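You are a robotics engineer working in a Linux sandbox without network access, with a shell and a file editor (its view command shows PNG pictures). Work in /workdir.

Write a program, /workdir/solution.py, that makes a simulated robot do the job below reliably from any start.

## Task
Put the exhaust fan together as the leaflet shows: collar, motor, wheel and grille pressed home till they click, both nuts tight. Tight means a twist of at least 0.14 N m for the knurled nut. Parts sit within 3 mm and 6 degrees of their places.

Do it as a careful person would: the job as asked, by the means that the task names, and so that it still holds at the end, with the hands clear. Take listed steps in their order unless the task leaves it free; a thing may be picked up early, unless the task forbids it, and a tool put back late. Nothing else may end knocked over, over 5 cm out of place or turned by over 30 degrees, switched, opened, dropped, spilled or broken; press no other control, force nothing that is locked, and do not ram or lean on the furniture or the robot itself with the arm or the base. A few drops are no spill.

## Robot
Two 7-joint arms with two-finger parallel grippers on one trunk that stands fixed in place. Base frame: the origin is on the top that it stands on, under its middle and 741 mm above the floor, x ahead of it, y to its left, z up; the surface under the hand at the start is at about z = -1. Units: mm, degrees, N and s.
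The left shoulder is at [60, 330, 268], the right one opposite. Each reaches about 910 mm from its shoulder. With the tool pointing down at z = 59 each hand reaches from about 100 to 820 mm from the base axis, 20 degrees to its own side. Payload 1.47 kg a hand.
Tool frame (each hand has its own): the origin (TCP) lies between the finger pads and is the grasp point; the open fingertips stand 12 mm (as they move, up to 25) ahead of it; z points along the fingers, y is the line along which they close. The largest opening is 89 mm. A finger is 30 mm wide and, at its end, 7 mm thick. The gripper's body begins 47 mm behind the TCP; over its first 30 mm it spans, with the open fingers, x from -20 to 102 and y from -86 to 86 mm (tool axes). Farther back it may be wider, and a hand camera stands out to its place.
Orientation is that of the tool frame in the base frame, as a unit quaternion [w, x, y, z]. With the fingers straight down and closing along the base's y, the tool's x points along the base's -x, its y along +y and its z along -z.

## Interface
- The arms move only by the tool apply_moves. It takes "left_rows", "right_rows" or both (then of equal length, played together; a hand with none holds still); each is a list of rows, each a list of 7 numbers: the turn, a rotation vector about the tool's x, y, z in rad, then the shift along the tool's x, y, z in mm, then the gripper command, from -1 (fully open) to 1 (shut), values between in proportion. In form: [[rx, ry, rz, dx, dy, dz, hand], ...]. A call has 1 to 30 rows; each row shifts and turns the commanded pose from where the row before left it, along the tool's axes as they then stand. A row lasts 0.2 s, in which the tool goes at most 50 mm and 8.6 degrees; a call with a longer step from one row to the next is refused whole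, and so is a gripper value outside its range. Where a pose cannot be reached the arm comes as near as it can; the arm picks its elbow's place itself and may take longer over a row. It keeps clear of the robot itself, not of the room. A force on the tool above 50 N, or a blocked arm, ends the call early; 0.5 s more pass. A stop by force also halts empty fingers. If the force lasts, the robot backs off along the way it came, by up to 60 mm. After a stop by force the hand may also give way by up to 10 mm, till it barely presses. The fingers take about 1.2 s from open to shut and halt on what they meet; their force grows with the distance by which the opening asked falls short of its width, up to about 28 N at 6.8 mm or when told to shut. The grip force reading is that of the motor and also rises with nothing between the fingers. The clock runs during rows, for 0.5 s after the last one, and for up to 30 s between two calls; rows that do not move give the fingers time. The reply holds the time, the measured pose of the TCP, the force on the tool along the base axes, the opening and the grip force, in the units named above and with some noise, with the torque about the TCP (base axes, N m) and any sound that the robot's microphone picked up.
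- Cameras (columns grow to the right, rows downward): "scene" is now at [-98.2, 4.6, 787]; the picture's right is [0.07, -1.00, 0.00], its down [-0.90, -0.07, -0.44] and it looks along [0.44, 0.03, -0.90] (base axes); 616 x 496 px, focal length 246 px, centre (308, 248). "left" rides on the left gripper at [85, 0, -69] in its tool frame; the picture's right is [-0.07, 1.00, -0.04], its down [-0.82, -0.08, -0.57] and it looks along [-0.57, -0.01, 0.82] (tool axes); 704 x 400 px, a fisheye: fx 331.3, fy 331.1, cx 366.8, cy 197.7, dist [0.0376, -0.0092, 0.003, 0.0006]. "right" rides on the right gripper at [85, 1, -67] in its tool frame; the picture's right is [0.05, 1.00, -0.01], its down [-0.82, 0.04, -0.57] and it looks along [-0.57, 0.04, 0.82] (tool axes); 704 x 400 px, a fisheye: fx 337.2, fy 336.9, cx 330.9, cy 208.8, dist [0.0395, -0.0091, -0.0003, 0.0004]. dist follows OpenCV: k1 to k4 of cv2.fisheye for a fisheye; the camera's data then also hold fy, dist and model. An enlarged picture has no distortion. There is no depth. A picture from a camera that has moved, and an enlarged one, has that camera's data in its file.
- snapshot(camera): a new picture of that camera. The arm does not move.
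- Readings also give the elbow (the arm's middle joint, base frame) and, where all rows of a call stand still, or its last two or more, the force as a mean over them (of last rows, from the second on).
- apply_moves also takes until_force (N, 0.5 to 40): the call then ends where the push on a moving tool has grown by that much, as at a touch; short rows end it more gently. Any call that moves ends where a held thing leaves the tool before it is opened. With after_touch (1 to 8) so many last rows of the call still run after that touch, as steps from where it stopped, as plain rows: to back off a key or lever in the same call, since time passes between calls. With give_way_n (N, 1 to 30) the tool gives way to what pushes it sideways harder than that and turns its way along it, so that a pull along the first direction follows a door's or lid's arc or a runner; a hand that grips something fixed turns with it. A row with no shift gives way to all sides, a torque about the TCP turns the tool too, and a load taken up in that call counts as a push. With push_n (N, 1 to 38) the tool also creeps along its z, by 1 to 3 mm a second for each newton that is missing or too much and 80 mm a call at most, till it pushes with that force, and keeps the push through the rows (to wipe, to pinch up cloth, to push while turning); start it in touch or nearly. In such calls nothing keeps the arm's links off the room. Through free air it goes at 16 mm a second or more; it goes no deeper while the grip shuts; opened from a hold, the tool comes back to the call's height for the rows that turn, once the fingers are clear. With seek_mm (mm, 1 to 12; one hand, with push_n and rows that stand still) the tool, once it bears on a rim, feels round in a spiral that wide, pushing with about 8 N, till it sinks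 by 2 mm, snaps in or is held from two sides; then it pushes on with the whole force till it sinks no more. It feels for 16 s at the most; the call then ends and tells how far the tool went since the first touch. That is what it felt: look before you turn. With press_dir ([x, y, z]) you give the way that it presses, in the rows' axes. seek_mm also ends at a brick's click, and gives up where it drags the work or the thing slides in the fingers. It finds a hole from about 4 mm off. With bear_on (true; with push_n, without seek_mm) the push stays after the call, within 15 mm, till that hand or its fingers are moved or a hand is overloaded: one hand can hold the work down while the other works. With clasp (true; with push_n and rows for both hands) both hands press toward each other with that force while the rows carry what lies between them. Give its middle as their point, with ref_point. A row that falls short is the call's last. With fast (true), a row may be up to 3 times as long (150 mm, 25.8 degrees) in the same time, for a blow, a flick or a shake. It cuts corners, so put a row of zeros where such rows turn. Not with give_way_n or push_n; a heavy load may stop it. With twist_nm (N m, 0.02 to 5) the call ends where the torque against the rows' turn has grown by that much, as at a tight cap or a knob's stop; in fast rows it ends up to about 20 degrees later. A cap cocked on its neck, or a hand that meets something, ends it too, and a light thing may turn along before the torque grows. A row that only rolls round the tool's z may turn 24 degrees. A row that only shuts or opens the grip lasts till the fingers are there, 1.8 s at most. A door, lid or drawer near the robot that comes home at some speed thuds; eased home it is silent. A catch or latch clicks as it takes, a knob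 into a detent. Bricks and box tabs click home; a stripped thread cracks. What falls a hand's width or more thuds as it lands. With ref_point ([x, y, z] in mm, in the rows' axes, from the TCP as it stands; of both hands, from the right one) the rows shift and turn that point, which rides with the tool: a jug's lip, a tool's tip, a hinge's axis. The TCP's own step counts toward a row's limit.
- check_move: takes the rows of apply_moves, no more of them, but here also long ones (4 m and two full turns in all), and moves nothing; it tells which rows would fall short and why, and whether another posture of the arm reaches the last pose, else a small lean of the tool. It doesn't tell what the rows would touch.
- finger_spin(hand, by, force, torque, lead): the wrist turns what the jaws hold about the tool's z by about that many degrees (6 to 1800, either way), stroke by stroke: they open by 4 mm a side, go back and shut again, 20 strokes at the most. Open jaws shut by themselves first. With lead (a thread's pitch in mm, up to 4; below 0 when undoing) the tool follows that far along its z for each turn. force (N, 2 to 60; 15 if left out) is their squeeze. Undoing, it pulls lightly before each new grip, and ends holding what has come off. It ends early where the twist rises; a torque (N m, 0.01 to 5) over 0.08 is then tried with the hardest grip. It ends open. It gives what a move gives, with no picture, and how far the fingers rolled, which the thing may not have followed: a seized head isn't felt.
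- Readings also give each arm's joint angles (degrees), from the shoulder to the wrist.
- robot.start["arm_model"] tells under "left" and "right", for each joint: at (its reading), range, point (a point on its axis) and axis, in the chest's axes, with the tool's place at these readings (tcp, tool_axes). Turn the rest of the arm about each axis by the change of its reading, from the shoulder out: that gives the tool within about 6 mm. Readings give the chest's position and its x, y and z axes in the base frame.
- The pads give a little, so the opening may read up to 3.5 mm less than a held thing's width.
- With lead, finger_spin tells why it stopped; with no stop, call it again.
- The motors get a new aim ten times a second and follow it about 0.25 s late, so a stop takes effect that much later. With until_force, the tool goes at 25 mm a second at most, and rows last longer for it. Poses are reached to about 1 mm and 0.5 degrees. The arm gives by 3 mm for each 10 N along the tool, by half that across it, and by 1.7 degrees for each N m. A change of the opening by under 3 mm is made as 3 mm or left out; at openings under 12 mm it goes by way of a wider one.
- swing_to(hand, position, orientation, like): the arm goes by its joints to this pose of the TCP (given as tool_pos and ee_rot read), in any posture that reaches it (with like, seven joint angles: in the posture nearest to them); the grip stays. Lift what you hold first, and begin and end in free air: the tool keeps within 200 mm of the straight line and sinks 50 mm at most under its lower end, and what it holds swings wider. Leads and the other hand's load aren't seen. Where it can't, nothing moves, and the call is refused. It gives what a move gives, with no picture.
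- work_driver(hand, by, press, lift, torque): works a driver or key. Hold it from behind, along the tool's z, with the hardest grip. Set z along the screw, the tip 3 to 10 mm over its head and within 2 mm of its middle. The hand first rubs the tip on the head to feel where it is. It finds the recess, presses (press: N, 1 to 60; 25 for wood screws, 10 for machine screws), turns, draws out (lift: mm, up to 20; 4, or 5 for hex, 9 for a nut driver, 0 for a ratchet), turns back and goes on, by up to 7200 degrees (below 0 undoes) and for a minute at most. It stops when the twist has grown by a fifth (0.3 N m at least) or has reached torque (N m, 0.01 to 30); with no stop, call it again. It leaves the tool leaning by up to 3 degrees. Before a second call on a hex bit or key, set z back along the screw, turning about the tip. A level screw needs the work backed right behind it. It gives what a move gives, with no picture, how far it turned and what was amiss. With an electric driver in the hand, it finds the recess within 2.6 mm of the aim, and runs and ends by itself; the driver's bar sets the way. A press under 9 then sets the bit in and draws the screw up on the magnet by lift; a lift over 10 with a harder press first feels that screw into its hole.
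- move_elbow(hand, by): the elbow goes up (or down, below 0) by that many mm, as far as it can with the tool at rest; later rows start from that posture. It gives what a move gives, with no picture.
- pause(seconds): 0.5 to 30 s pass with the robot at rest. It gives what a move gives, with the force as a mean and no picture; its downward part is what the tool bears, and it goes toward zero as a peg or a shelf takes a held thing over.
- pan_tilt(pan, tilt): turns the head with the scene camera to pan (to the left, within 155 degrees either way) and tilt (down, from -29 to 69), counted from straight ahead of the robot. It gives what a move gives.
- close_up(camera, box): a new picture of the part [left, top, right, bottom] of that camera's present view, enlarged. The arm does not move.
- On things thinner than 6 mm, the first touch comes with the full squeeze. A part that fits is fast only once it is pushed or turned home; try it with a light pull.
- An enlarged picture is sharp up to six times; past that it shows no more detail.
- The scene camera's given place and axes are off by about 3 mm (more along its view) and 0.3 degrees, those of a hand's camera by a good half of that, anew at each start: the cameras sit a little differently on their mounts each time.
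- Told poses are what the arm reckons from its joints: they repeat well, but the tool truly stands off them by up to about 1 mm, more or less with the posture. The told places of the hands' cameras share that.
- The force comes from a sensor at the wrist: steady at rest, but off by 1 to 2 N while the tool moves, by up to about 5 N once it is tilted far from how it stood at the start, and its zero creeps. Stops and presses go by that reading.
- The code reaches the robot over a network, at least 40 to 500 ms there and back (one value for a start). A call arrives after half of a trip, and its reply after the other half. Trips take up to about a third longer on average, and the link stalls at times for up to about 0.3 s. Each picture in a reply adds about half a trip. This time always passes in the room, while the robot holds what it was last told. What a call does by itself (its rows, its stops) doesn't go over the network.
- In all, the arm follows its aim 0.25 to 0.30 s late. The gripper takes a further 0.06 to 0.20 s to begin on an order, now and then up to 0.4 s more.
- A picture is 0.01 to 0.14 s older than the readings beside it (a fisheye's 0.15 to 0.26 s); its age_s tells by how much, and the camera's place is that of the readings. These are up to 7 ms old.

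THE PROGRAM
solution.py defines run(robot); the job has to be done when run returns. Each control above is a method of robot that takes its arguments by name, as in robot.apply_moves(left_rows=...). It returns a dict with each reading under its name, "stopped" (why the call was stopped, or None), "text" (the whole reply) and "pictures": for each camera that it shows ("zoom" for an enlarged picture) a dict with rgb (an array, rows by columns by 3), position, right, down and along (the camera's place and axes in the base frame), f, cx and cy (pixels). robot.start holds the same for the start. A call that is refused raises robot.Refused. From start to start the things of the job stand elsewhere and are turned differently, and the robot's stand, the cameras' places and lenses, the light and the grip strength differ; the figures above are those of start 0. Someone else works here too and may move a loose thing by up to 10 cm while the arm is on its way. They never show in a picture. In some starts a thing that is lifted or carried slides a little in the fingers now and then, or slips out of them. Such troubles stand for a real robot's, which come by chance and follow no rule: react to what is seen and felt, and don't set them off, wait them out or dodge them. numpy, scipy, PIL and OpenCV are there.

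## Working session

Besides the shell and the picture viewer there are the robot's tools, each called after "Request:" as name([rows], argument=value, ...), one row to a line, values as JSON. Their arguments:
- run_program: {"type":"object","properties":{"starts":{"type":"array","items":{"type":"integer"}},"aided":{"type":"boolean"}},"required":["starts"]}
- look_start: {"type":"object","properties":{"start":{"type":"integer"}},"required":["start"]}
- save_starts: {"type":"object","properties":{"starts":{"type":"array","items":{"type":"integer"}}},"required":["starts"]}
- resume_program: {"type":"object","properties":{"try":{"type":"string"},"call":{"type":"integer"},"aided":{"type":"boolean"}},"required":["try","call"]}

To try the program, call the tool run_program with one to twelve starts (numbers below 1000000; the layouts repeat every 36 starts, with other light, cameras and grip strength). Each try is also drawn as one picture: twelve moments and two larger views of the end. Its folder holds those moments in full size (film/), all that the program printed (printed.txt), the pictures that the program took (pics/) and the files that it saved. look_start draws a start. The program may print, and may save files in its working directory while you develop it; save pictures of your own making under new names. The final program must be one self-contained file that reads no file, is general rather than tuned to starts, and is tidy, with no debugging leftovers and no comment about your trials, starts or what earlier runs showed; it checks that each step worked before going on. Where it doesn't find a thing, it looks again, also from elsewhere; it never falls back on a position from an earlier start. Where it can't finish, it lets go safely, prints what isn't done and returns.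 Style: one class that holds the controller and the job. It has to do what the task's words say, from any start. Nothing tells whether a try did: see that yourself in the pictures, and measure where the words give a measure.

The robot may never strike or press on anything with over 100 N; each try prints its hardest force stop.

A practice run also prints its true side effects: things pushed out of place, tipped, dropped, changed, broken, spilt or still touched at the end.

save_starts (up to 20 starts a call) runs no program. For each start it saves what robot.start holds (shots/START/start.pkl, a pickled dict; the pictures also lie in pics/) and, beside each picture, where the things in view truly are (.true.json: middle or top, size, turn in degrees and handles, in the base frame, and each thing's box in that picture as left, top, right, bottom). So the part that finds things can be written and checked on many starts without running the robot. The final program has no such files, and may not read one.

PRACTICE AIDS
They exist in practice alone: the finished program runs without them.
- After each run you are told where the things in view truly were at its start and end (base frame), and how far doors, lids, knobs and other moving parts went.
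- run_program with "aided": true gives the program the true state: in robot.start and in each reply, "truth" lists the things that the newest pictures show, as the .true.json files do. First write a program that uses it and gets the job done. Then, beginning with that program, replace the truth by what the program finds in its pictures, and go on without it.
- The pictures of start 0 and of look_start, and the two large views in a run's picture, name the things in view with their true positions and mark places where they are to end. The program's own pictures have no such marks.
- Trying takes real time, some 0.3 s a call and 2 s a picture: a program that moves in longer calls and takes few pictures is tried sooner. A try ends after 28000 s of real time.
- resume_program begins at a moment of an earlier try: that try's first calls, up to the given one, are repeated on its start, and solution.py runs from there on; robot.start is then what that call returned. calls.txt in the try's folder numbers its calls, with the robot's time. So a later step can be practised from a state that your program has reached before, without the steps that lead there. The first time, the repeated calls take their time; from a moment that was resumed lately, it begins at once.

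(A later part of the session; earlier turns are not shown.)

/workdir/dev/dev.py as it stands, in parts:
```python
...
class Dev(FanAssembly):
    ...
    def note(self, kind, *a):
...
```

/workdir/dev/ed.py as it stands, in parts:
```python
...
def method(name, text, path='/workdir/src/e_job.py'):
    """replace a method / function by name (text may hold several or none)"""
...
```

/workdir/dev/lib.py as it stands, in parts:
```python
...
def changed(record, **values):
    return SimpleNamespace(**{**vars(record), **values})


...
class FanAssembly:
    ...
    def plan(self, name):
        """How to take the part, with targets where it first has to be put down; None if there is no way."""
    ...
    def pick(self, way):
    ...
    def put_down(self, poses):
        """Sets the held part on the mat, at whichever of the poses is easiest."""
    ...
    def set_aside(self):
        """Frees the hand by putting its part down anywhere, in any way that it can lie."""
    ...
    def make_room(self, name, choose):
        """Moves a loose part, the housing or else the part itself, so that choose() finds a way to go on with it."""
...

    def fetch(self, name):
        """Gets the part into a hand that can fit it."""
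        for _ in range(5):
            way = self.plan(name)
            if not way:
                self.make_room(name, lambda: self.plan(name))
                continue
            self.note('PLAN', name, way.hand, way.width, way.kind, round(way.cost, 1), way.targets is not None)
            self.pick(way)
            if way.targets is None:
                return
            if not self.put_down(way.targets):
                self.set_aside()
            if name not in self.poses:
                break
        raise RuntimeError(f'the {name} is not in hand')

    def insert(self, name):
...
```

```bash
cd /workdir && cat src/a_geometry.py src/d_arm.py
```

```text
"""Assembles the exhaust fan: collar, flap, motor, wheel, inlet plate, two nuts, grille.

Lengths are in mm, angles in degrees, poses are 4 x 4 matrices in the base frame.
"""
import contextlib
import functools
import itertools
from types import SimpleNamespace

import cv2
import numpy as np
from scipy.optimize import least_squares
from scipy.spatial.transform import Rotation

UP = np.array([0.0, 0.0, 1.0])


def changed(record, **values):
    return SimpleNamespace(**{**vars(record), **values})


# ---------------------------------------------------------------- poses

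def shift(x=0.0, y=0.0, z=0.0):
    pose = np.eye(4)
    pose[:3, 3] = x, y, z
    return pose


def turn(axis, degrees):
    i = 'xyz'.index(axis)
    j, k = (i + 1) % 3, (i + 2) % 3
    pose = np.eye(4)
    pose[j, j] = pose[k, k] = np.cos(np.radians(degrees))
    pose[k, j] = np.sin(np.radians(degrees))
    pose[j, k] = -pose[k, j]
    return pose


def inverse(pose):
    back = np.eye(4)
    back[:3, :3] = pose[:3, :3].T
    back[:3, 3] = -pose[:3, :3].T @ pose[:3, 3]
    return back


def apply(pose, points):
    return np.asarray(points, float) @ pose[:3, :3].T + pose[:3, 3]


def from_step(step):
    """The pose of a step (shift x, y, z, then rotation vector in degrees)."""
    pose = shift(*step[:3])
    pose[:3, :3] = Rotation.from_rotvec(step[3:], degrees=True).as_matrix()
    return pose


def to_step(pose):
    return np.r_[pose[:3, 3], Rotation.from_matrix(pose[:3, :3]).as_rotvec(degrees=True)]


def apart(a, b):
    """Distance and angle between two poses."""
    step = to_step(inverse(a) @ b)
    return norm(step[:3]), norm(step[3:])


def between(a, b, share):
    return a @ from_step(share * to_step(inverse(a) @ b))


def raised(pose, by=70.0):
    return shift(z=by) @ pose


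def drawn_back(pose, by=70.0):
    return pose @ shift(z=-by)


def norm(vectors):
    return np.linalg.norm(vectors, axis=-1)


def unit(vectors):
    return vectors / norm(vectors)[..., None]


def heading(vector):
    return np.degrees(np.arctan2(vector[1], vector[0]))


def wrap(degrees):
    return (degrees + 180.0) % 360.0 - 180.0


def lean(axis):
    """Angle between an axis and the vertical."""
    return np.degrees(np.arccos(np.clip(axis[2], -1, 1)))


# ---------------------------------------------------------------- shapes

def box(x, y, z):
    """A block; each extent is (from, to), or one number for as much to either side."""
    low, high = np.array([e if np.ndim(e) else (-e, e) for e in (x, y, z)], float).T
    return SimpleNamespace(low=np.minimum(low, high), high=np.maximum(low, high), axis=None)


def tube(outer, span, inner=0.0, at=(0.0, 0.0), axis=2):
    """A cylinder or tube along one of the part's axes."""
    across = [i for i in range(3) if i != axis]
    low, high = np.zeros(3), np.zeros(3)
    low[across], high[across] = np.subtract(at, outer), np.add(at, outer)
    low[axis], high[axis] = span
    return SimpleNamespace(low=low, high=high, axis=axis, across=across, at=np.array(at, float),
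                           outer=outer, inner=inner)


def moved(solid, offset):
    twin = SimpleNamespace(**{**vars(solid), 'low': solid.low + offset, 'high': solid.high + offset})
    if solid.axis is not None:
        twin.at = solid.at + offset[solid.across]
    return twin


def distance(solids, points):
    """Signed distance from each point to the nearest of the solids."""
    nearest = np.full(points.shape[:-1], np.inf)
    for s in solids:
        out = np.maximum(s.low - points, points - s.high)
        if s.axis is not None:
            radius = norm(points[..., s.across] - s.at)
            wall = np.maximum(radius - s.outer, s.inner - radius) if s.inner else radius - s.outer
            out = np.stack([out[..., s.axis], wall], -1)
        nearest = np.minimum(nearest, norm(np.maximum(out, 0)) + np.minimum(out.max(-1), 0))
    return nearest


def hidden(solids, points, eye, skin=0.12):
    """Which points have one of the solids between them and the eye."""
    ray = eye - points
    ray = np.where(np.abs(ray) < 1e-9, 1e-9, ray)
    blocked = np.zeros(len(points), bool)

    def in_circle(s, radius):
        start, way = points[:, s.across] - s.at, ray[:, s.across]
        a, b, c = (way * way).sum(1), (start * way).sum(1), (start * start).sum(1) - radius ** 2
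        root = np.sqrt(np.maximum(b * b - a * c, 0))
        return (-b - root) / a, (-b + root) / a

    for s in solids:
        if (s.high - s.low).min() <= 2 * skin:
            continue
        a, b = (s.low + skin - points) / ray, (s.high - skin - points) / ray
        enter, leave = np.maximum(np.minimum(a, b).max(1), 0), np.minimum(np.maximum(a, b).min(1), 1)
        solid = True
        if s.axis is not None:
            a, b = in_circle(s, s.outer - skin)
            enter, leave = np.maximum(enter, a), np.minimum(leave, b)
            if s.inner:
                a, b = in_circle(s, s.inner + skin)
                solid = (enter < a) | (leave > b)
        blocked |= (leave > enter) & solid
    return blocked


def creases(solids, spacing):
    """Points on the edges of a body and the edges' directions there."""
    points, along, sideways, drawn = [], [], [], []
    axes = np.eye(3)

    def add(p, direction, side, flat):
        points.append(p)
        along.append(np.broadcast_to(direction, p.shape))
        sideways.append(np.broadcast_to(side, p.shape))
        drawn.append(np.full(len(p), flat))

    for s in solids:
        size = s.high - s.low
        if s.axis is None:
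            for i in np.flatnonzero(size >= spacing):
                j, k = (i + 1) % 3, (i + 2) % 3
                count = int(size[i] / spacing)
                for u, v in itertools.product({s.low[j], s.high[j]}, {s.low[k], s.high[k]}):
                    run = s.low[i] + (np.arange(count) + 0.5) / count * size[i]
                    add(np.outer(run, axes[i]) + u * axes[j] + v * axes[k], axes[i], axes[j], size.min() == 0)
            continue
        u, v = axes[s.across]
        for radius, level in itertools.product({s.inner, s.outer} - {0}, {s.low[s.axis], s.high[s.axis]}):
            angle = np.linspace(0, 2 * np.pi, max(16, int(2 * np.pi * radius / spacing)), endpoint=False)[:, None]
            radial = np.cos(angle) * u + np.sin(angle) * v
            add(radius * radial + s.at @ [u, v] + level * axes[s.axis], np.cross(axes[s.axis], radial), radial,
                size.min() == 0)
    points, along, sideways, drawn = map(np.concatenate, (points, along, sideways, drawn))
    third = np.cross(along, sideways)
    filled = sum(distance(solids, points + 0.2 * (a * sideways + b * third)) < 0
                 for a in (-1, 1) for b in (-1, 1))
    real = drawn | (filled % 2 == 1)
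    return points[real], along[real]


def outlines(solids, eye, spacing):
    """Points on the lines where round solids turn away from the eye, and their directions."""
    points, along = [np.zeros((0, 3))], [np.zeros((0, 3))]
    for s in solids:
        if s.axis is None:
            continue
        toward = eye[s.across] - s.at
        count = int((s.high - s.low)[s.axis] / spacing)
        if norm(toward) <= s.outer or count < 2:
            continue
        for side in (-1, 1):
            angle = np.arctan2(toward[1], toward[0]) + side * np.arccos(s.outer / norm(toward))
            line = np.zeros((count, 3))
            line[:, s.across] = s.at + s.outer * np.array([np.cos(angle), np.sin(angle)])
            line[:, s.axis] = np.linspace(s.low[s.axis], s.high[s.axis], 2 * count + 1)[1::2]
            points.append(line)
            along.append(np.tile(np.eye(3)[s.axis], (count, 1)))
    return np.concatenate(points), np.concatenate(along)


# ---------------------------------------------------------------- the robot's body

FULL_OPENING = 89.0
TUCKED = np.array([0, -25, 0, 66, 0, 139, 0])


def fingertip(width):
    """How far the fingertips stand ahead of the TCP at this opening."""
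    return np.sqrt(55.0 ** 2 - (width / 2 - 9.0) ** 2) - 30.0


def finger_solids(width):
    tip, inner = fingertip(width), width / 2
    return [solid for s in SIDES for solid in (
        box(15, (s * inner, s * (inner + 7)), (tip - 7.4, tip)),
        box(15, (s * inner, s * (inner + 12.7)), (tip - 38, tip - 7.4)))]


def palm_solids(width):
    """The finger joints, the gripper's body and the camera on its bracket."""
    tip, inner = fingertip(width), width / 2
    return [box(21, 42, (-77, -47)), box(38, 52, (-150, -77)), box((66, 104), 20, (-100, -50)),
            box((38, 95), 12, (-150, -100))] + [solid for s in SIDES for solid in (
                box(15, (s * inner, s * (inner + 25)), (tip - 52, tip - 38)),
                box(17, (s * (inner + 12), s * max(inner + 42, 58)), (-95, tip - 52)))]


@functools.cache
def hand_balls(width):
    """Points all over the hand and their radii."""
    fingers = np.r_[skin_points(finger_solids(width), 16), creases(finger_solids(width), 5)[0]]
    palm = skin_points(palm_solids(width), 26)
    return np.r_[fingers, palm], np.r_[np.zeros(len(fingers)), np.full(len(palm), 6.0)]


# The outline of the open fingers, as a hand's camera sees it.
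FINGER_OUTLINE = shape([line for s in SIDES for line in (
    box((-14.35, -14.35), (44.45 * s, 44.45 * s), (-23.6, 7.4)), box((-11.4, 13.3), (44.45 * s, 44.45 * s), (10.4, 10.4)),
    box((17.3, 17.3), (46.5 * s, 50.6 * s), (10.9, 10.9)), box((17.3, 17.3), (50.6 * s, 50.6 * s), (-6.6, 10.4)))], 0.5)

# Where a handle may lie on the pads, as (off their middle, behind their tips), the firmest first.
PAD_SPOTS = [(0, 14), (0, 11), (5, 11), (-5, 11), (0, 8), (6, 8), (-6, 8), (7, 5), (-7, 5), (0, 3.8),
             (10, 7), (-10, 7), (10, 4), (-10, 4), (13, 5), (-13, 5), (13, 2.5), (-13, 2.5)]
STEEPEST = 64


@functools.cache
def grips(name):
    """The ways to grip a part, leaving out those that differ by a likeness; each with its tool poses in the part's frame."""
    found, part = [], [(shape_of(name).hull, np.eye(4))]
    for place in HANDLES[name.split()[0]]:
        opening = min(round(place.width + 14), FULL_OPENING)
        hand = np.r_[hand_balls(opening)[0], creases(finger_solids(place.width + 5) + palm_solids(opening)[:1], 3)[0]]
        for frame, pitch in itertools.product(place.frames, range(0, 360, 15)):
            tools = np.array([frame @ turn('y', pitch) @ shift(x, 0, z - fingertip(place.width)) for x, z in PAD_SPOTS])
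            free = clearance(part, carried(tools, hand), 1.9 + 3 * (hand[:, 2] < -45), 1.0) > 0
            if free.any():
                found.append(SimpleNamespace(tools=tools[free], costs=place.cost + (np.flatnonzero(free) / 12) ** 3,
                                             width=place.width, opening=opening))
    return found


def holds(name, pose):
    """The ways to grip a part from above where it lies, with the fingers clear of what it lies on.

    Each grip is given with its firmest pad spot; for a part that lies upside down, with its three firmest.
    """
    part, found = shape_of(name), []
    floor, count = apply(pose, part.points)[:, 2].min(), 3 if lean(pose[:3, 2]) > 160 else 1
    for (kind, grip), angle in itertools.product(enumerate(grips(name)), range(0, 360, part.repeat or 15)):
        lying, tools = pose @ turn('z', angle % 180), turn('z', angle - angle % 180) @ grip.tools
        first = lying @ tools[0]
        if lean(-first[:3, 2]) < STEEPEST and (abs(first[2, 1]) < 0.14 or part.repeat and abs(first[2, 1]) < 0.75):
            for spot in np.flatnonzero(lowest_tips(lying @ tools, grip.width) > floor + 1.5)[:count]:
                found.append(SimpleNamespace(name=name, kind=(kind, spot), tool=tools[spot], width=grip.width,
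                                             opening=grip.opening, cost=grip.costs[spot], pose=lying))
    return found


def can_rest(hold, rest):
    """Whether a part that is held so can be set down in that way of lying."""
    tool = rest @ hold.tool
    return lean(-tool[:3, 2]) < STEEPEST and abs(tool[2, 1]) < 0.2 and lowest_tips(tool[None], hold.width)[0] > -5


def slides_off(hold, direction):
    """Whether the open hand can leave the part in a direction that is given in the part's frame."""
    points = apply(hold.tool, hand_balls(hold.opening)[0]) + np.arange(9, 80, 9)[:, None, None] * direction
    return clearance([(shape_of(hold.name).hull, np.eye(4))], points, enough=1.0).min() > -1


def lowest_tips(tools, width):
    corners = np.array([(15 * a, (width / 2 + 10) * b, fingertip(width)) for a in SIDES for b in SIDES])
    return carried(tools, corners)[..., 2].min(1)


def limb(start, end, radius):
    """A cylinder from one point to another, as (solids, pose)."""
    length = norm(end - start)
    pose = shift(*start) @ turn('z', heading(end - start)) @ turn('y', lean((end - start) / length))
    return [tube(radius, (-0.7 * radius, length + 0.7 * radius))], pose


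def make_arm(model, chest):
    tool = shift(*model['tcp'])
    tool[:3, :3] = Rotation.from_matrix(np.transpose(model['tool_axes'])).as_matrix()
    axes = np.array(model['axis']) @ chest[:3, :3].T
    low, high = np.array(model['range']).T
    points = apply(chest, model['point'])
    return SimpleNamespace(at=np.array(model['at']), points=points, axes=axes / norm(axes)[:, None],
                           tool=chest @ tool, low=low, high=high, shoulder=points[0], sense=np.sign(axes[0, 2]), turned=0.0)


def forward(arm, angles):
    """Tool poses, joint points and joint axes for rows of joint angles."""
    moved = np.tile(np.eye(4), (len(angles), 1, 1))
    points, axes = [], []
    for point, axis, change in zip(arm.points, arm.axes, np.radians(angles - arm.at).T):
        points.append(moved[:, :3, :3] @ point + moved[:, :3, 3])
        axes.append(moved[:, :3, :3] @ axis)
        twist = np.zeros((4, 4))
        twist[:3, :3] = [[0, -axis[2], axis[1]], [axis[2], 0, -axis[0]], [-axis[1], axis[0], 0]]
        twist[:3, 3] = -twist[:3, :3] @ point
        moved = moved @ (np.eye(4) + np.sin(change)[:, None, None] * twist
                         + (1 - np.cos(change))[:, None, None] * (twist @ twist))
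    return moved @ arm.tool, np.stack(points, 1), np.stack(axes, 1)


def elbow_up(arm, poses):
    """First guesses of joint angles: the arm in an upright plane through the wrist, turned there the shorter way round."""
    reach = poses[:, :3, 3] - 247 * poses[:, :3, 2] - arm.shoulder
    bearing = heading(reach.T)
    yaw = np.degrees(np.arctan2(poses[:, 1, 0] + poses[:, 0, 1], poses[:, 0, 0] - poses[:, 1, 1]))
    turned = arm.turned + wrap(arm.sense * bearing - arm.turned)
    turned = np.where(np.abs(turned) > 230, wrap(turned), turned)
    angles = np.tile([0.0, -10, 0, 120, 0, 70, 0], (len(poses), 1))
    angles[:, 0], angles[:, 6] = np.clip(turned, -152, 152), arm.sense * wrap(bearing - yaw)
    angles[:, 2] = turned - angles[:, 0]
    return angles


def solve(arm, poses, start=None):
    """Joint angles for tool poses, near the given ones, and which of the poses they reach."""
    poses = np.asarray(poses)
    angles = elbow_up(arm, poses) if start is None else np.array(np.broadcast_to(start, (len(poses), 7)), float)
    low, high = np.maximum(arm.low + 3, [-180, -100, -180, 30, -180, -180, -180]), arm.high - 3
    ease = np.array([1, 1, 0.25, 1, 1, 1, 1])
    busy = np.arange(len(poses))
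    for _ in range(45):
        tools, points, axes = forward(arm, angles[busy])
        miss = np.c_[(poses[busy, :3, 3] - tools[:, :3, 3]) / 300,
                     Rotation.from_matrix(poses[busy, :3, :3] @ tools[:, :3, :3].transpose(0, 2, 1)).as_rotvec()]
        effect = np.concatenate([np.cross(axes, tools[:, None, :3, 3] - points) / 300, axes], 2) * ease[:, None]
        left = np.abs(miss).max(1) > 5e-4
        busy, miss, effect = busy[left], miss[left], effect[left]
        if not len(busy):
            break
        change = ease * (effect @ np.linalg.solve(effect.transpose(0, 2, 1) @ effect + 5e-4 * np.eye(6),
                                                  miss[..., None]))[..., 0]
        change *= np.minimum(1, 0.35 / np.abs(change).max(1, keepdims=True))
        angles[busy] = np.clip(angles[busy] + np.degrees(change), low, high)
    return angles, ~np.isin(np.arange(len(poses)), busy)


def strain(arm, angles):
    """A cost for postures that are near a joint's end, near full stretch or twisted."""
    room = np.minimum(angles - arm.low, arm.high - angles)
    near_end = (np.maximum(0, 1 - room / [25, 25, 25, 14, 25, 25, 35]) ** 2).sum(-1)
    return (6 * near_end + 3 * np.maximum(0, 1 - (angles[..., 3] - 28) / 30) ** 2
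            + (angles[..., 2] / 60) ** 2 + 0.3 * (angles[..., 6] / 175) ** 2)


def length(start, end):
    """About how far the arm sweeps from one posture to another."""
    return norm((end - start) * [8, 8, 8, 7, 4, 4, 2])


def wander(start, goal, home, free):
    """A way between two postures, found by growing random trees from both; None where they do not meet."""
    trees, random, models = ([[start]], [[goal]]), np.random.default_rng(0), np.array([start, goal, home, TUCKED])

    def grow(tree, target, steps):
        way = tree[np.argmin(length(np.array([way[-1] for way in tree]), target))]
        for posture in np.linspace(way[-1], target, int(length(way[-1], target) / 130) + 2)[1:steps + 1]:
            if not free(way[-1], posture):
                break
            tree.append(way := [*way, posture])
        return way

    for count in range(600):
        target = random.dirichlet([0.4] * 4) @ models + random.normal(size=7) * [20, 6, 6, 6, 6, 6, 60]
        target[0] = random.uniform(*np.sort(models[:2, 0]) + [-30, 30])
        one = grow(trees[count % 2], np.clip(target, -170, 170), 3)
        two = grow(trees[1 - count % 2], one[-1], 40)
        if length(one[-1], two[-1]) < 1:
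            way, short = (one + two[-2::-1])[::1 - count % 2 * 2], [start]
            while len(way) > 1:
                way = way[next(i for i in range(len(way) - 1, 0, -1) if i == 1 or free(way[0], way[i])):]
                short.append(way[0])
            return short
    return None


def skeleton(arm, postures):
    """The arm's links as (start, end, radius), from the shoulder to the wrist, for rows of joint angles."""
    _, points, axes = forward(arm, postures)
    shoulder, _, upper, elbow, wrist, _, flange = points.transpose(1, 0, 2)
    _, inward, up, across, fore, hinge, out = arm.sense * axes.transpose(1, 0, 2)
    chain = [(shoulder, 54), (shoulder + 68 * inward, 52), (shoulder + 68 * inward + 90 * up, 52),
             (shoulder + 150 * up, 52), (upper, 52), (elbow, 50), (elbow - 68 * across, 48),
             (wrist - 280 * fore - 68 * across, 46), (wrist - 200 * fore, 44), (wrist - 60 * fore, 46),
             (wrist + 45 * hinge, 46), (wrist - 45 * hinge, 46), (flange - 97 * out, 42), (flange, 42)]
    return [(start, end, radius) for (start, radius), (end, _) in zip(chain, chain[1:])]


def arm_balls(links):
    """Balls along the links, and their radii."""
    shares = np.linspace(0.25, 1, 4)[:, None]
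    return (np.concatenate([a[:, None] + shares * (b - a)[:, None] for a, b, _ in links], 1),
            np.repeat([radius for _, _, radius in links], len(shares)))


def carried(tools, points):
    """Where points of the tool frame lie at each of the tool poses."""
    return points @ tools[:, :3, :3].transpose(0, 2, 1) + tools[:, None, :3, 3]


def clearance(bodies, points, radii=0.0, enough=60.0):
    """The least gap between each row of balls and the bodies; gaps beyond enough count as enough."""
    radii = np.broadcast_to(radii, points.shape[:-1])
    middles = points.mean(1)
    spans = (norm(points - middles[:, None]) + radii).max(1)
    least = np.full(len(points), enough)
    for solids, pose in bodies:
        back = inverse(pose)
        low, high = np.min([s.low for s in solids], 0), np.max([s.high for s in solids], 0)
        local = apply(back, middles)
        rows = norm(local - np.clip(local, low, high)) < spans + least
        if rows.any():
            local = apply(back, points[rows])
            gaps = norm(local - np.clip(local, low, high)) - radii[rows]
            near = gaps <= np.maximum(least[rows, None], 0)
            gaps[near] = distance(solids, local[near]) - radii[rows][near]
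            least[rows] = np.minimum(least[rows], gaps.min(1))
    return least


MAST = [([tube(55, (-10, 62)), box((-118, 66), 20, (84, 104)), tube(36, (62, 84))], np.eye(4)),
        limb(np.array([-14.0, 0, 100]), np.array([-148.0, 0, 730]), 18)]
ARM_BASE = [box(75, 75, (-15, 0)), tube(63, (0, 15)), tube(48, (0, 230)), box((-115, 0), 28, (0, 70))]
```

```bash
cd /workdir && python3 - <<'E'
from dev.ed import *
method('fetch','''
    def fetch(self, name):
        """Gets the part into a hand that can fit it."""
        for _ in range(5):
            if way := self.plan(name):
                self.note('PLAN', name, way.hand, way.width, way.kind, round(way.cost, 1), way.targets is not None)
                self.pick(way)
                if way.targets is None:
                    return
                if not self.put_down(way.targets):
                    self.set_aside()
            else:
                self.make_room(name, lambda: self.plan(name))
            if name not in self.poses:
                break
        raise RuntimeError(f'the {name} is not in hand')
''')
sub(G,"twin = SimpleNamespace(**{**vars(solid), 'low': solid.low + offset, 'high': solid.high + offset})","twin = changed(solid, low=solid.low + offset, high=solid.high + offset)")
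E
grep -n "least_squares" src/*.py dev/dev.py; cat dev/dev.py dev/x3.py; python3 -m pyflakes --version
```

```text
src/a_geometry.py:12:from scipy.optimize import least_squares


# ================================================================ DEV HARNESS
import pickle, base64, time, traceback
from PIL import Image
np.set_printoptions(precision=2, suppress=True, linewidth=220)
SAVED = None
class Dev(FanAssembly):
    n = 0; k = 0
    def __init__(self, robot):
        self.logf = open('log.txt', 'w')
        if SAVED:
            self.__dict__.update(pickle.loads(base64.b64decode(SAVED))); self.robot = robot
            for l in self.lenses.values(): l['rgb'] = np.zeros(l['rgb'], np.uint8)
            [vars(a).setdefault('turned',0.) for a in self.arms.values()]
            self.call('pause', seconds=0.5)
        else:
            super().__init__(robot)
    def log(self, *a):
        print(*a, file=self.logf, flush=True)
    def dump(self, tag):
        d = {k: v for k, v in self.__dict__.items() if k not in ('robot', 'logf')}
        d['lenses'] = {k: {**l, 'rgb': l['rgb'].shape} for k, l in self.lenses.items()}
        d['state'] = {k: v for k, v in self.state.items() if k != 'pictures'}; d['heard'] = ''
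        if d['load']: d['load'] = SimpleNamespace(**{**vars(d['load']), 'back': None})
        pickle.dump(d, open(f'state_{self.n:03d}_{tag.replace(" ", "")}.pkl', 'wb')); self.log('== state', self.n, tag)
    def call(self, control, **a):
        try:
            r = super().call(control, **a)
        except RuntimeError as e:
            self.log('   RAISED in', control, e, self.state['clock'], self.tool(getattr(self,'h','left'))[:3,3], self.state['stopped']); self.n += 'refused' not in str(e); raise
        self.n += 1
        if 'left_tool_pos' in r and control != 'pan_tilt':
            h = a.get('hand') or ('left' if 'left_rows' in a else 'right' if 'right_rows' in a else getattr(self, 'h', 'left')); self.h = h
            extra = [l for l in r['text'].split('\n') if not l.startswith(('left_', 'right_', 'chest', 'head', 'clock')) and 'joints allow' not in l]
            opts = {k: v for k, v in a.items() if k not in ('hand', 'position', 'orientation', 'like', 'left_rows', 'right_rows')}
            q = f"q{np.round(r[h + '_joint angles']).astype(int).tolist()} dq{np.abs(np.subtract(r[h + '_joint angles'], a['like'])).max():.0f}" if control == 'swing_to' else f"F{r.get(h + '_mean force', r[h + '_contact_force'])} T{r[h + '_ft_torque']}"
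            if control != 'pause' or extra:
                self.log(f"{self.n} {r['clock']} {control[:5]} {h[0]} {r[h + '_tool_pos']} {q} w{r[h + '_gripper_width']}/{r[h + '_finger_force']}".replace(', ', ','), opts or '', ' '.join(extra).split('; the commanded')[0].replace('the force on the tool changed by as much as was asked','TOUCH'))
        return r
    def note(self, kind, *a):
        if kind in ('search', 'measure', 'load'):
            name, f = a[:2]
            if f is None: return self.log('  ', kind, name, None)
            d = to_step(inverse(self.poses[name]) @ f.pose) if name in self.poses else ''
            tag = ''
            if len(a) > 2:
                v = a[2]; self.k += 1; tag = f'o{self.k:03d}_{name.replace(" ", "")}.jpg'; im = v.rgb.copy()
                part = self.shape(name)
                pts = seen_edges(part, f.pose, v, self.things(name) if kind == 'measure' else [])[0]
                for u, w in np.round(project(v, apply(f.pose, pts))).astype(int): im[w, u] = (0, 255, 0)
                Image.fromarray(im).save(tag, quality=92, subsampling=0)
            self.log('  ', kind, name, f'{f.score:.2f}/{f.seen:.2f}', f.pose[:3, 3], 'd', d, tag)
        else:
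            self.log('  ', kind, *a)
            if kind == 'TROUBLE': self.log('   cpu', round(time.process_time()))
ATTEMPTS = 6
def run(robot):
    j=Dev(robot)
    try:
        if SAVED:
            for name in SEATS:
                if name not in j.fitted: j.install(name)
        else: j.run()
    except Exception: j.log(traceback.format_exc()); print('EXC')
    j.log('END cpu', round(time.process_time()))
python3.13: No module named pyflakes
```

```bash
cd /workdir && sed -i '/^from scipy.optimize import least_squares/d' src/a_geometry.py && sed -i 's/^from PIL import Image/from PIL import Image\nfrom scipy.optimize import least_squares/' dev/offline.py && cat > dev/lint.py <<'E'
import ast,re,collections
s=open('/workdir/solution.py').read(); t=ast.parse(s)
uses=collections.Counter(n.id for n in ast.walk(t) if isinstance(n,ast.Name) and isinstance(n.ctx,ast.Load))
uses+=collections.Counter(n.attr for n in ast.walk(t) if isinstance(n,ast.Attribute) and isinstance(n.ctx,ast.Load))
for n in ast.walk(t):
    if isinstance(n,ast.FunctionDef):
        if not uses[n.name]: print('unused def',n.name)
        loc=collections.Counter(m.id for m in ast.walk(n) if isinstance(m,ast.Name) and isinstance(m.ctx,ast.Load))
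        for a in n.args.args+n.args.kwonlyargs:
            if not loc[a.arg]: print('unused arg',n.name,a.arg)
        for m in ast.walk(n):
            if isinstance(m,ast.Name) and isinstance(m.ctx,ast.Store) and not loc[m.id] and m.id!='_': print('unused var',n.name,m.id)
    if isinstance(n,ast.Attribute) and isinstance(n.ctx,ast.Store) and not uses[n.attr]: print('unused attr',n.attr)
    if isinstance(n,ast.keyword) and False: pass
for n in t.body:
    if isinstance(n,ast.Assign):
        for m in ast.walk(n.targets[0]):
            if isinstance(m,ast.Name) and not uses[m.id]: print('unused const',m.id)
L=s.splitlines(); print(len(L),'lines; >120:',sum(len(l)>120 for l in L),'>130:',sum(len(l)>130 for l in L),'max',max(map(len,L)))
E
./build.sh && python3 dev/lint.py; ./build.sh dev/x3.py
```

```text
unused def __init__
2038 lines; >120: 40 >130: 2 max 133
```

Request:
run_program(starts=[108,109,110,111,112,113,114,115,116,117,118,119])

```text
start 108: the program ran to its end; ended at 934 s after 387 calls; force stops 0; side effects: none; picture: runs/041_start108/film.png
truly, at the start (base frame, mm): fan housing middle [374.0, 87.0, 52.0], turned -124.0 degrees; damper flap middle [246.0, -347.0, 50.0], turned -80.0 degrees; inlet plate middle [421.0, -155.0, 10.0], turned -79.0 degrees; duct collar middle [82.0, 196.0, 32.0], turned -52.0 degrees; fan motor middle [159.0, -36.0, 26.0], turned 144.0 degrees; blower wheel middle [249.0, -250.0, 21.0], turned -179.0 degrees; knurled nut middle [177.0, -92.0, 7.0], turned -119.0 degrees; knurled nut middle [398.0, -411.0, 7.0], turned 68.0 degrees; fan grille middle [454.0, 447.0, 26.0], turned -93.0 degrees; slotted block middle [246.0, -348.0, 16.0], turned -80.0 degrees; leaflet middle [673.0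, 35.0, 131.0], turned -86.0 degrees
truly, at the end (base frame, mm): fan housing middle [374.0, 86.0, 52.0], turned -124.0 degrees; damper flap middle [311.0, -7.0, 58.0], turned -125.0 degrees; inlet plate middle [376.0, 90.0, 105.0], turned -124.0 degrees; duct collar middle [303.0, -17.0, 52.0], turned -124.0 degrees; fan motor middle [376.0, 90.0, 31.0], turned 79.0 degrees; blower wheel middle [376.0, 90.0, 60.0], turned 176.0 degrees; knurled nut middle [421.0, 155.0, 104.0], turned -80.0 degrees; knurled nut middle [332.0, 25.0, 104.0], turned 128.0 degrees; fan grille middle [376.0, 90.0, 116.0], turned -124.0 degrees
The fan is assembled.

start 109: the program ran to its end; ended at 1157 s after 491 calls; force stops 0; side effects: none; picture: runs/041_start109/film.png
truly, at the start (base frame, mm): fan housing middle [244.0, -39.0, 53.0], turned -122.0 degrees; damper flap middle [330.0, -383.0, 52.0], turned -68.0 degrees; inlet plate middle [484.0, -287.0, 11.0], turned -159.0 degrees; duct collar middle [289.0, -268.0, 34.0], turned 89.0 degrees; fan motor middle [478.0, 202.0, 28.0], turned 138.0 degrees; blower wheel middle [198.0, 283.0, 23.0], turned -95.0 degrees; knurled nut middle [79.0, -77.0, 8.0], turned -87.0 degrees; knurled nut middle [107.0, -228.0, 8.0], turned -110.0 degrees; fan grille middle [481.0, 425.0, 28.0], turned 81.0 degrees; leaflet middle [667.0, 47.0, 132.0], turned -81.0 degrees; slotted block middle [330.0, -384.0, 18.0], turned -68.0 degrees
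truly, at the end (base frame, mm): fan housing middle [263.0, -8.0, 53.0], turned -122.0 degrees; damper flap middle [203.0, -103.0, 59.0], turned 58.0 degrees; inlet plate middle [266.0, -4.0, 106.0], turned -122.0 degrees; duct collar middle [197.0, -115.0, 53.0], turned -122.0 degrees; fan motor middle [266.0, -5.0, 32.0], turned 151.0 degrees; blower wheel middle [266.0, -5.0, 61.0], turned 173.0 degrees; knurled nut middle [308.0, 62.0, 105.0], turned 61.0 degrees; knurled nut middle [224.0, -72.0, 105.0], turned 78.0 degrees; fan grille middle [266.0, -5.0, 117.0], turned 58.0 degrees
Trying again, as the nut 1 slipped out of the fingers.
Trying again, as the nut 1 was not between the fingers.
The fan is assembled.

start 110: the program ran to its end; ended at 1016 s after 449 calls; force stops 0; side effects: none; picture: runs/041_start110/film.png
truly, at the start (base frame, mm): fan housing middle [237.0, 80.0, 48.0], turned -93.0 degrees; damper flap middle [252.0, -325.0, 46.0], turned -115.0 degrees; inlet plate middle [398.0, -397.0, 6.0], turned 167.0 degrees; duct collar middle [366.0, -149.0, 28.0], turned -97.0 degrees; fan motor middle [118.0, 237.0, 22.0], turned -177.0 degrees; blower wheel middle [208.0, 370.0, 17.0], turned 9.0 degrees; knurled nut middle [173.0, -140.0, 3.0], turned 47.0 degrees; knurled nut middle [34.0, 105.0, 3.0], turned -13.0 degrees; fan grille middle [405.0, 329.0, 22.0], turned -81.0 degrees; leaflet middle [606.0, -17.0, 127.0], turned -89.0 degrees; green wall tile middle [370.0, 858.0, 74.0], turned -37.0 degrees; green wall tile middle [370.0, 858.0, 66.0], turned -37.0 degrees; clean filter middle [546.0, 869.0, 194.0], turned -87.0 degrees; green wall tile middle [369.0, 858.0, 58.0], turned -37.0 degrees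; slotted block middle [252.0, -326.0, 12.0], turned -115.0 degrees
truly, at the end (base frame, mm): fan housing middle [235.0, 33.0, 48.0], turned -93.0 degrees; damper flap middle [229.0, -79.0, 53.0], turned -93.0 degrees; inlet plate middle [235.0, 38.0, 101.0], turned 87.0 degrees; duct collar middle [228.0, -93.0, 47.0], turned -93.0 degrees; fan motor middle [235.0, 37.0, 26.0], turned -32.0 degrees; blower wheel middle [235.0, 37.0, 55.0], turned -55.0 degrees; knurled nut middle [240.0, 116.0, 100.0], turned -167.0 degrees; fan grille middle [235.0, 37.0, 111.0], turned -93.0 degrees
Trying again, as the nut 1 was not between the fingers.
The fan is assembled.

start 111: the program ran to its end; ended at 1066 s after 429 calls; force stops 0; side effects: none; picture: runs/041_start111/film.png
truly, at the start (base frame, mm): fan housing middle [174.0, 97.0, 51.0], turned 80.0 degrees; damper flap middle [255.0, -284.0, 50.0], turned -72.0 degrees; inlet plate middle [527.0, -207.0, 9.0], turned 128.0 degrees; duct collar middle [55.0, 473.0, 32.0], turned 68.0 degrees; fan motor middle [311.0, 338.0, 26.0], turned -50.0 degrees; blower wheel middle [171.0, -142.0, 21.0], turned 170.0 degrees; knurled nut middle [348.0, 57.0, 6.0], turned 5.0 degrees; knurled nut middle [399.0, 190.0, 6.0], turned 48.0 degrees; fan grille middle [288.0, 566.0, 26.0], turned 75.0 degrees; leaflet middle [609.0, 242.0, 130.0], turned -87.0 degrees
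truly, at the end (base frame, mm): fan housing middle [205.0, 94.0, 51.0], turned 81.0 degrees; damper flap middle [222.0, 205.0, 57.0], turned -99.0 degrees; inlet plate middle [205.0, 91.0, 104.0], turned 81.0 degrees; duct collar middle [224.0, 218.0, 51.0], turned 81.0 degrees; fan motor middle [204.0, 90.0, 30.0], turned -73.0 degrees; knurled nut middle [192.0, 12.0, 103.0], turned -61.0 degrees; knurled nut middle [216.0, 168.0, 103.0], turned 102.0 degrees; fan grille middle [204.0, 90.0, 115.0], turned -9.0 degrees
Trying again, as the nut 2 was not between the fingers.
The fan is assembled.

start 112: the program ran to its end; ended at 749 s after 230 calls; force stops 1, the hardest at 68 N; side effects: xf collar is still touched; picture: runs/041_start112/film.png
truly, at the start (base frame, mm): fan housing middle [271.0, 55.0, 53.0], turned 6.0 degrees; damper flap middle [221.0, -374.0, 52.0], turned -84.0 degrees; inlet plate middle [466.0, -188.0, 11.0], turned 10.0 degrees; duct collar middle [66.0, 201.0, 34.0], turned 119.0 degrees; fan motor middle [494.0, 152.0, 28.0], turned 75.0 degrees; blower wheel middle [512.0, 15.0, 23.0], turned -109.0 degrees; knurled nut middle [255.0, -258.0, 8.0], turned 152.0 degrees; knurled nut middle [277.0, -97.0, 8.0], turned -126.0 degrees; fan grille middle [336.0, 322.0, 28.0], turned -91.0 degrees; leaflet middle [686.0, 57.0, 133.0], turned -85.0 degrees; slotted block middle [221.0, -376.0, 18.0], turned -84.0 degrees
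truly, at the end (base frame, mm): fan housing middle [271.0, 55.0, 53.0], turned 6.0 degrees; damper flap middle [221.0, -374.0, 52.0], turned -84.0 degrees; inlet plate middle [466.0, -188.0, 11.0], turned 10.0 degrees; duct collar middle [366.0, 441.0, 517.0], turned -158.0 degrees; fan motor middle [494.0, 152.0, 28.0], turned 75.0 degrees; blower wheel middle [512.0, 15.0, 23.0], turned -109.0 degrees; knurled nut middle [255.0, -258.0, 8.0], turned 152.0 degrees; knurled nut middle [277.0, -97.0, 8.0], turned -126.0 degrees; fan grille middle [336.0, 322.0, 28.0], turned -91.0 degrees
Trying again, as the fingers did not get to the collar.
Trying again, as the collar slipped out of the fingers.
Trying again, as the collar lay where no hand could get at it.
Trying again, as the fingers did not get to the collar.
Trying again, as the collar is no longer where it was.
Trying again, as the collar is no longer where it was.
Stopped, as the collar could not be fitted. Not done: collar, flap, motor, wheel, plate, nut 1, nut 2, grille.

start 113: the program ran to its end; ended at 979 s after 398 calls; force stops 0; side effects: none; picture: runs/041_start113/film.png
truly, at the start (base frame, mm): fan housing middle [364.0, 34.0, 54.0], turned 178.0 degrees; damper flap middle [235.0, -311.0, 52.0], turned -88.0 degrees; inlet plate middle [427.0, -252.0, 12.0], turned -90.0 degrees; duct collar middle [320.0, 482.0, 34.0], turned 72.0 degrees; fan motor middle [241.0, 225.0, 28.0], turned -109.0 degrees; blower wheel middle [205.0, -105.0, 23.0], turned 126.0 degrees; knurled nut middle [145.0, -246.0, 9.0], turned 14.0 degrees; knurled nut middle [159.0, 17.0, 9.0], turned 24.0 degrees; fan grille middle [458.0, 253.0, 28.0], turned -108.0 degrees; slotted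 block middle [235.0, -313.0, 18.0], turned -88.0 degrees; leaflet middle [652.0, -14.0, 133.0], turned -93.0 degrees
truly, at the end (base frame, mm): fan housing middle [365.0, 36.0, 54.0], turned 178.0 degrees; damper flap middle [251.0, 39.0, 59.0], turned 178.0 degrees; inlet plate middle [370.0, 36.0, 107.0], turned -2.0 degrees; duct collar middle [239.0, 40.0, 53.0], turned 178.0 degrees; fan motor middle [369.0, 36.0, 32.0], turned 145.0 degrees; blower wheel middle [369.0, 36.0, 61.0], turned 109.0 degrees; knurled nut middle [290.0, 39.0, 106.0], turned -76.0 degrees; knurled nut middle [448.0, 33.0, 106.0], turned 118.0 degrees; fan grille middle [369.0, 36.0, 117.0], turned 178.0 degrees
The fan is assembled.

start 114: the program ran to its end; ended at 947 s after 409 calls; force stops 0; side effects: none; picture: runs/041_start114/film.png
truly, at the start (base frame, mm): fan housing middle [275.0, -98.0, 52.0], turned -89.0 degrees; damper flap middle [213.0, -586.0, 51.0], turned -110.0 degrees; inlet plate middle [486.0, -493.0, 10.0], turned -109.0 degrees; duct collar middle [447.0, -190.0, 33.0], turned -11.0 degrees; fan motor middle [67.0, -117.0, 27.0], turned -40.0 degrees; blower wheel middle [-43.0, 170.0, 22.0], turned 11.0 degrees; knurled nut middle [44.0, -189.0, 7.0], turned 22.0 degrees; knurled nut middle [372.0, -333.0, 7.0], turned -177.0 degrees; fan grille middle [295.0, 183.0, 27.0], turned 92.0 degrees; leaflet middle [614.0, -133.0, 131.0], turned -81.0 degrees; slotted block middle [213.0, -587.0, 17.0], turned -110.0 degrees
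truly, at the end (base frame, mm): fan housing middle [276.0, -99.0, 52.0], turned -89.0 degrees; damper flap middle [278.0, -212.0, 58.0], turned -89.0 degrees; inlet plate middle [276.0, -95.0, 105.0], turned -89.0 degrees; duct collar middle [279.0, -224.0, 52.0], turned -89.0 degrees; fan motor middle [276.0, -95.0, 31.0], turned 35.0 degrees; knurled nut middle [277.0, -174.0, 104.0], turned -18.0 degrees; knurled nut middle [274.0, -16.0, 104.0], turned -132.0 degrees; fan grille middle [276.0, -95.0, 116.0], turned 91.0 degrees
Trying again, as the grille was not between the fingers.
The fan is assembled.

start 115: the program ran to its end; ended at 1042 s after 457 calls; force stops 0; side effects: none; picture: runs/041_start115/film.png
truly, at the start (base frame, mm): fan housing middle [553.0, 114.0, 52.0], turned 0.0 degrees; damper flap middle [136.0, 215.0, 51.0], turned -152.0 degrees; inlet plate middle [234.0, -91.0, 10.0], turned 174.0 degrees; duct collar middle [289.0, 242.0, 33.0], turned 117.0 degrees; fan motor middle [656.0, -57.0, 27.0], turned 11.0 degrees; blower wheel middle [801.0, 205.0, 22.0], turned 117.0 degrees; knurled nut middle [399.0, 276.0, 7.0], turned 110.0 degrees; knurled nut middle [510.0, 246.0, 7.0], turned 52.0 degrees; fan grille middle [874.0, -10.0, 27.0], turned 84.0 degrees; leaflet middle [569.0, -272.0, 131.0], turned -174.0 degrees; slotted block middle [135.0, 215.0, 17.0], turned -152.0 degrees
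truly, at the end (base frame, mm): fan housing middle [553.0, 114.0, 52.0], turned 0.0 degrees; damper flap middle [667.0, 113.0, 58.0], turned 0.0 degrees; inlet plate middle [550.0, 113.0, 105.0], turned 180.0 degrees; duct collar middle [679.0, 113.0, 52.0], turned 0.0 degrees; fan motor middle [549.0, 114.0, 31.0], turned 56.0 degrees; blower wheel middle [549.0, 114.0, 60.0], turned 108.0 degrees; knurled nut middle [628.0, 114.0, 104.0], turned -41.0 degrees; knurled nut middle [470.0, 114.0, 104.0], turned -80.0 degrees; fan grille middle [549.0, 114.0, 116.0], turned 180.0 degrees
Trying again, as the grille lay where no hand could get at it.
The fan is assembled.

start 116: the program ran to its end; ended at 1064 s after 433 calls; force stops 0; side effects: none; picture: runs/041_start116/film.png
truly, at the start (base frame, mm): fan housing middle [346.0, 180.0, 47.0], turned -98.0 degrees; damper flap middle [163.0, -163.0, 46.0], turned -88.0 degrees; inlet plate middle [454.0, -140.0, 5.0], turned 64.0 degrees; duct collar middle [158.0, -25.0, 28.0], turned -147.0 degrees; fan motor middle [246.0, 341.0, 22.0], turned -76.0 degrees; blower wheel middle [164.0, 616.0, 17.0], turned -139.0 degrees; knurled nut middle [205.0, 127.0, 2.0], turned 95.0 degrees; knurled nut middle [157.0, 193.0, 2.0], turned -119.0 degrees; fan grille middle [430.0, 452.0, 22.0], turned 178.0 degrees; leaflet middle [668.0, 183.0, 126.0], turned -94.0 degrees
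truly, at the end (base frame, mm): fan housing middle [346.0, 181.0, 47.0], turned -98.0 degrees; damper flap middle [330.0, 69.0, 53.0], turned 82.0 degrees; inlet plate middle [347.0, 186.0, 100.0], turned 82.0 degrees; duct collar middle [328.0, 57.0, 47.0], turned -98.0 degrees; fan motor middle [347.0, 185.0, 26.0], turned -128.0 degrees; blower wheel middle [347.0, 185.0, 55.0], turned 111.0 degrees; knurled nut middle [358.0, 263.0, 99.0], turned 50.0 degrees; knurled nut middle [335.0, 107.0, 99.0], turned 7.0 degrees; fan grille middle [347.0, 185.0, 111.0], turned 171.0 degrees
Trying again, as the flap slipped out of the fingers.
The fan is assembled.

start 117: the program ran to its end; ended at 889 s after 388 calls; force stops 0; side effects: none; picture: runs/041_start117/film.png
truly, at the start (base frame, mm): fan housing middle [373.0, -155.0, 52.0], turned 97.0 degrees; damper flap middle [193.0, -461.0, 50.0], turned -100.0 degrees; inlet plate middle [445.0, -374.0, 10.0], turned -76.0 degrees; duct collar middle [256.0, 228.0, 32.0], turned 21.0 degrees; fan motor middle [178.0, 86.0, 26.0], turned -125.0 degrees; blower wheel middle [170.0, -191.0, 21.0], turned 58.0 degrees; knurled nut middle [257.0, -372.0, 7.0], turned -161.0 degrees; knurled nut middle [111.0, 43.0, 7.0], turned -85.0 degrees; fan grille middle [534.0, 211.0, 26.0], turned 80.0 degrees; slotted block middle [192.0, -462.0, 16.0], turned -100.0 degrees; leaflet middle [643.0, -141.0, 131.0], turned -87.0 degrees
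truly, at the end (base frame, mm): fan housing middle [373.0, -155.0, 52.0], turned 97.0 degrees; damper flap middle [359.0, -42.0, 57.0], turned -83.0 degrees; inlet plate middle [374.0, -158.0, 105.0], turned -83.0 degrees; duct collar middle [358.0, -30.0, 51.0], turned 97.0 degrees; fan motor middle [373.0, -159.0, 30.0], turned -106.0 degrees; blower wheel middle [373.0, -159.0, 59.0], turned -11.0 degrees; knurled nut middle [383.0, -237.0, 104.0], turned -146.0 degrees; knurled nut middle [364.0, -80.0, 104.0], turned -85.0 degrees; fan grille middle [373.0, -159.0, 115.0], turned 97.0 degrees
The fan is assembled.

start 118: the program ran to its end; ended at 1343 s after 482 calls; force stops 0; side effects: none; picture: runs/041_start118/film.png
truly, at the start (base frame, mm): fan housing middle [180.0, 55.0, 49.0], turned 91.0 degrees; damper flap middle [309.0, -299.0, 47.0], turned -119.0 degrees; inlet plate middle [489.0, -353.0, 7.0], turned 174.0 degrees; duct collar middle [94.0, -195.0, 29.0], turned 95.0 degrees; fan motor middle [420.0, 137.0, 23.0], turned -165.0 degrees; blower wheel middle [268.0, 304.0, 18.0], turned -81.0 degrees; knurled nut middle [319.0, -158.0, 4.0], turned 65.0 degrees; knurled nut middle [224.0, -178.0, 4.0], turned 58.0 degrees; fan grille middle [475.0, 306.0, 23.0], turned -2.0 degrees; slotted block middle [309.0, -300.0, 13.0], turned -119.0 degrees; leaflet middle [685.0, 2.0, 128.0], turned -96.0 degrees
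truly, at the end (base frame, mm): fan housing middle [182.0, 55.0, 49.0], turned 92.0 degrees; damper flap middle [179.0, 168.0, 55.0], turned -89.0 degrees; inlet plate middle [183.0, 51.0, 102.0], turned 92.0 degrees; duct collar middle [179.0, 181.0, 49.0], turned 92.0 degrees; fan motor middle [182.0, 51.0, 28.0], turned -115.0 degrees; blower wheel middle [182.0, 51.0, 57.0], turned -34.0 degrees; knurled nut middle [180.0, 130.0, 101.0], turned 91.0 degrees; knurled nut middle [184.0, -28.0, 101.0], turned 69.0 degrees; fan grille middle [182.0, 51.0, 113.0], turned 2.0 degrees
Trying again, as the fingers did not get to the collar.
Trying again, as the collar slipped out of the fingers.
Trying again, as the collar lies another way round.
The fan is assembled.

start 119: the program ran to its end; ended at 950 s after 428 calls; force stops 0; side effects: none; picture: runs/041_start119/film.png
truly, at the start (base frame, mm): fan housing middle [263.0, 16.0, 53.0], turned 119.0 degrees; damper flap middle [268.0, -437.0, 51.0], turned -108.0 degrees; inlet plate middle [365.0, -249.0, 11.0], turned 80.0 degrees; duct collar middle [145.0, -196.0, 33.0], turned 65.0 degrees; fan motor middle [125.0, 220.0, 27.0], turned 138.0 degrees; blower wheel middle [215.0, 426.0, 22.0], turned 26.0 degrees; knurled nut middle [173.0, -304.0, 8.0], turned -17.0 degrees; knurled nut middle [410.0, -90.0, 8.0], turned 28.0 degrees; fan grille middle [503.0, 367.0, 27.0], turned 47.0 degrees; leaflet middle [653.0, -40.0, 132.0], turned -87.0 degrees
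truly, at the end (base frame, mm): fan housing middle [264.0, 19.0, 53.0], turned 118.0 degrees; damper flap middle [209.0, 119.0, 58.0], turned -62.0 degrees; inlet plate middle [266.0, 15.0, 106.0], turned 118.0 degrees; duct collar middle [204.0, 130.0, 52.0], turned 118.0 degrees; fan motor middle [266.0, 15.0, 31.0], turned 137.0 degrees; blower wheel middle [266.0, 15.0, 60.0], turned 28.0 degrees; knurled nut middle [228.0, 85.0, 105.0], turned -84.0 degrees; knurled nut middle [303.0, -54.0, 105.0], turned 20.0 degrees; fan grille middle [266.0, 15.0, 116.0], turned 28.0 degrees
The fan is assembled.
```

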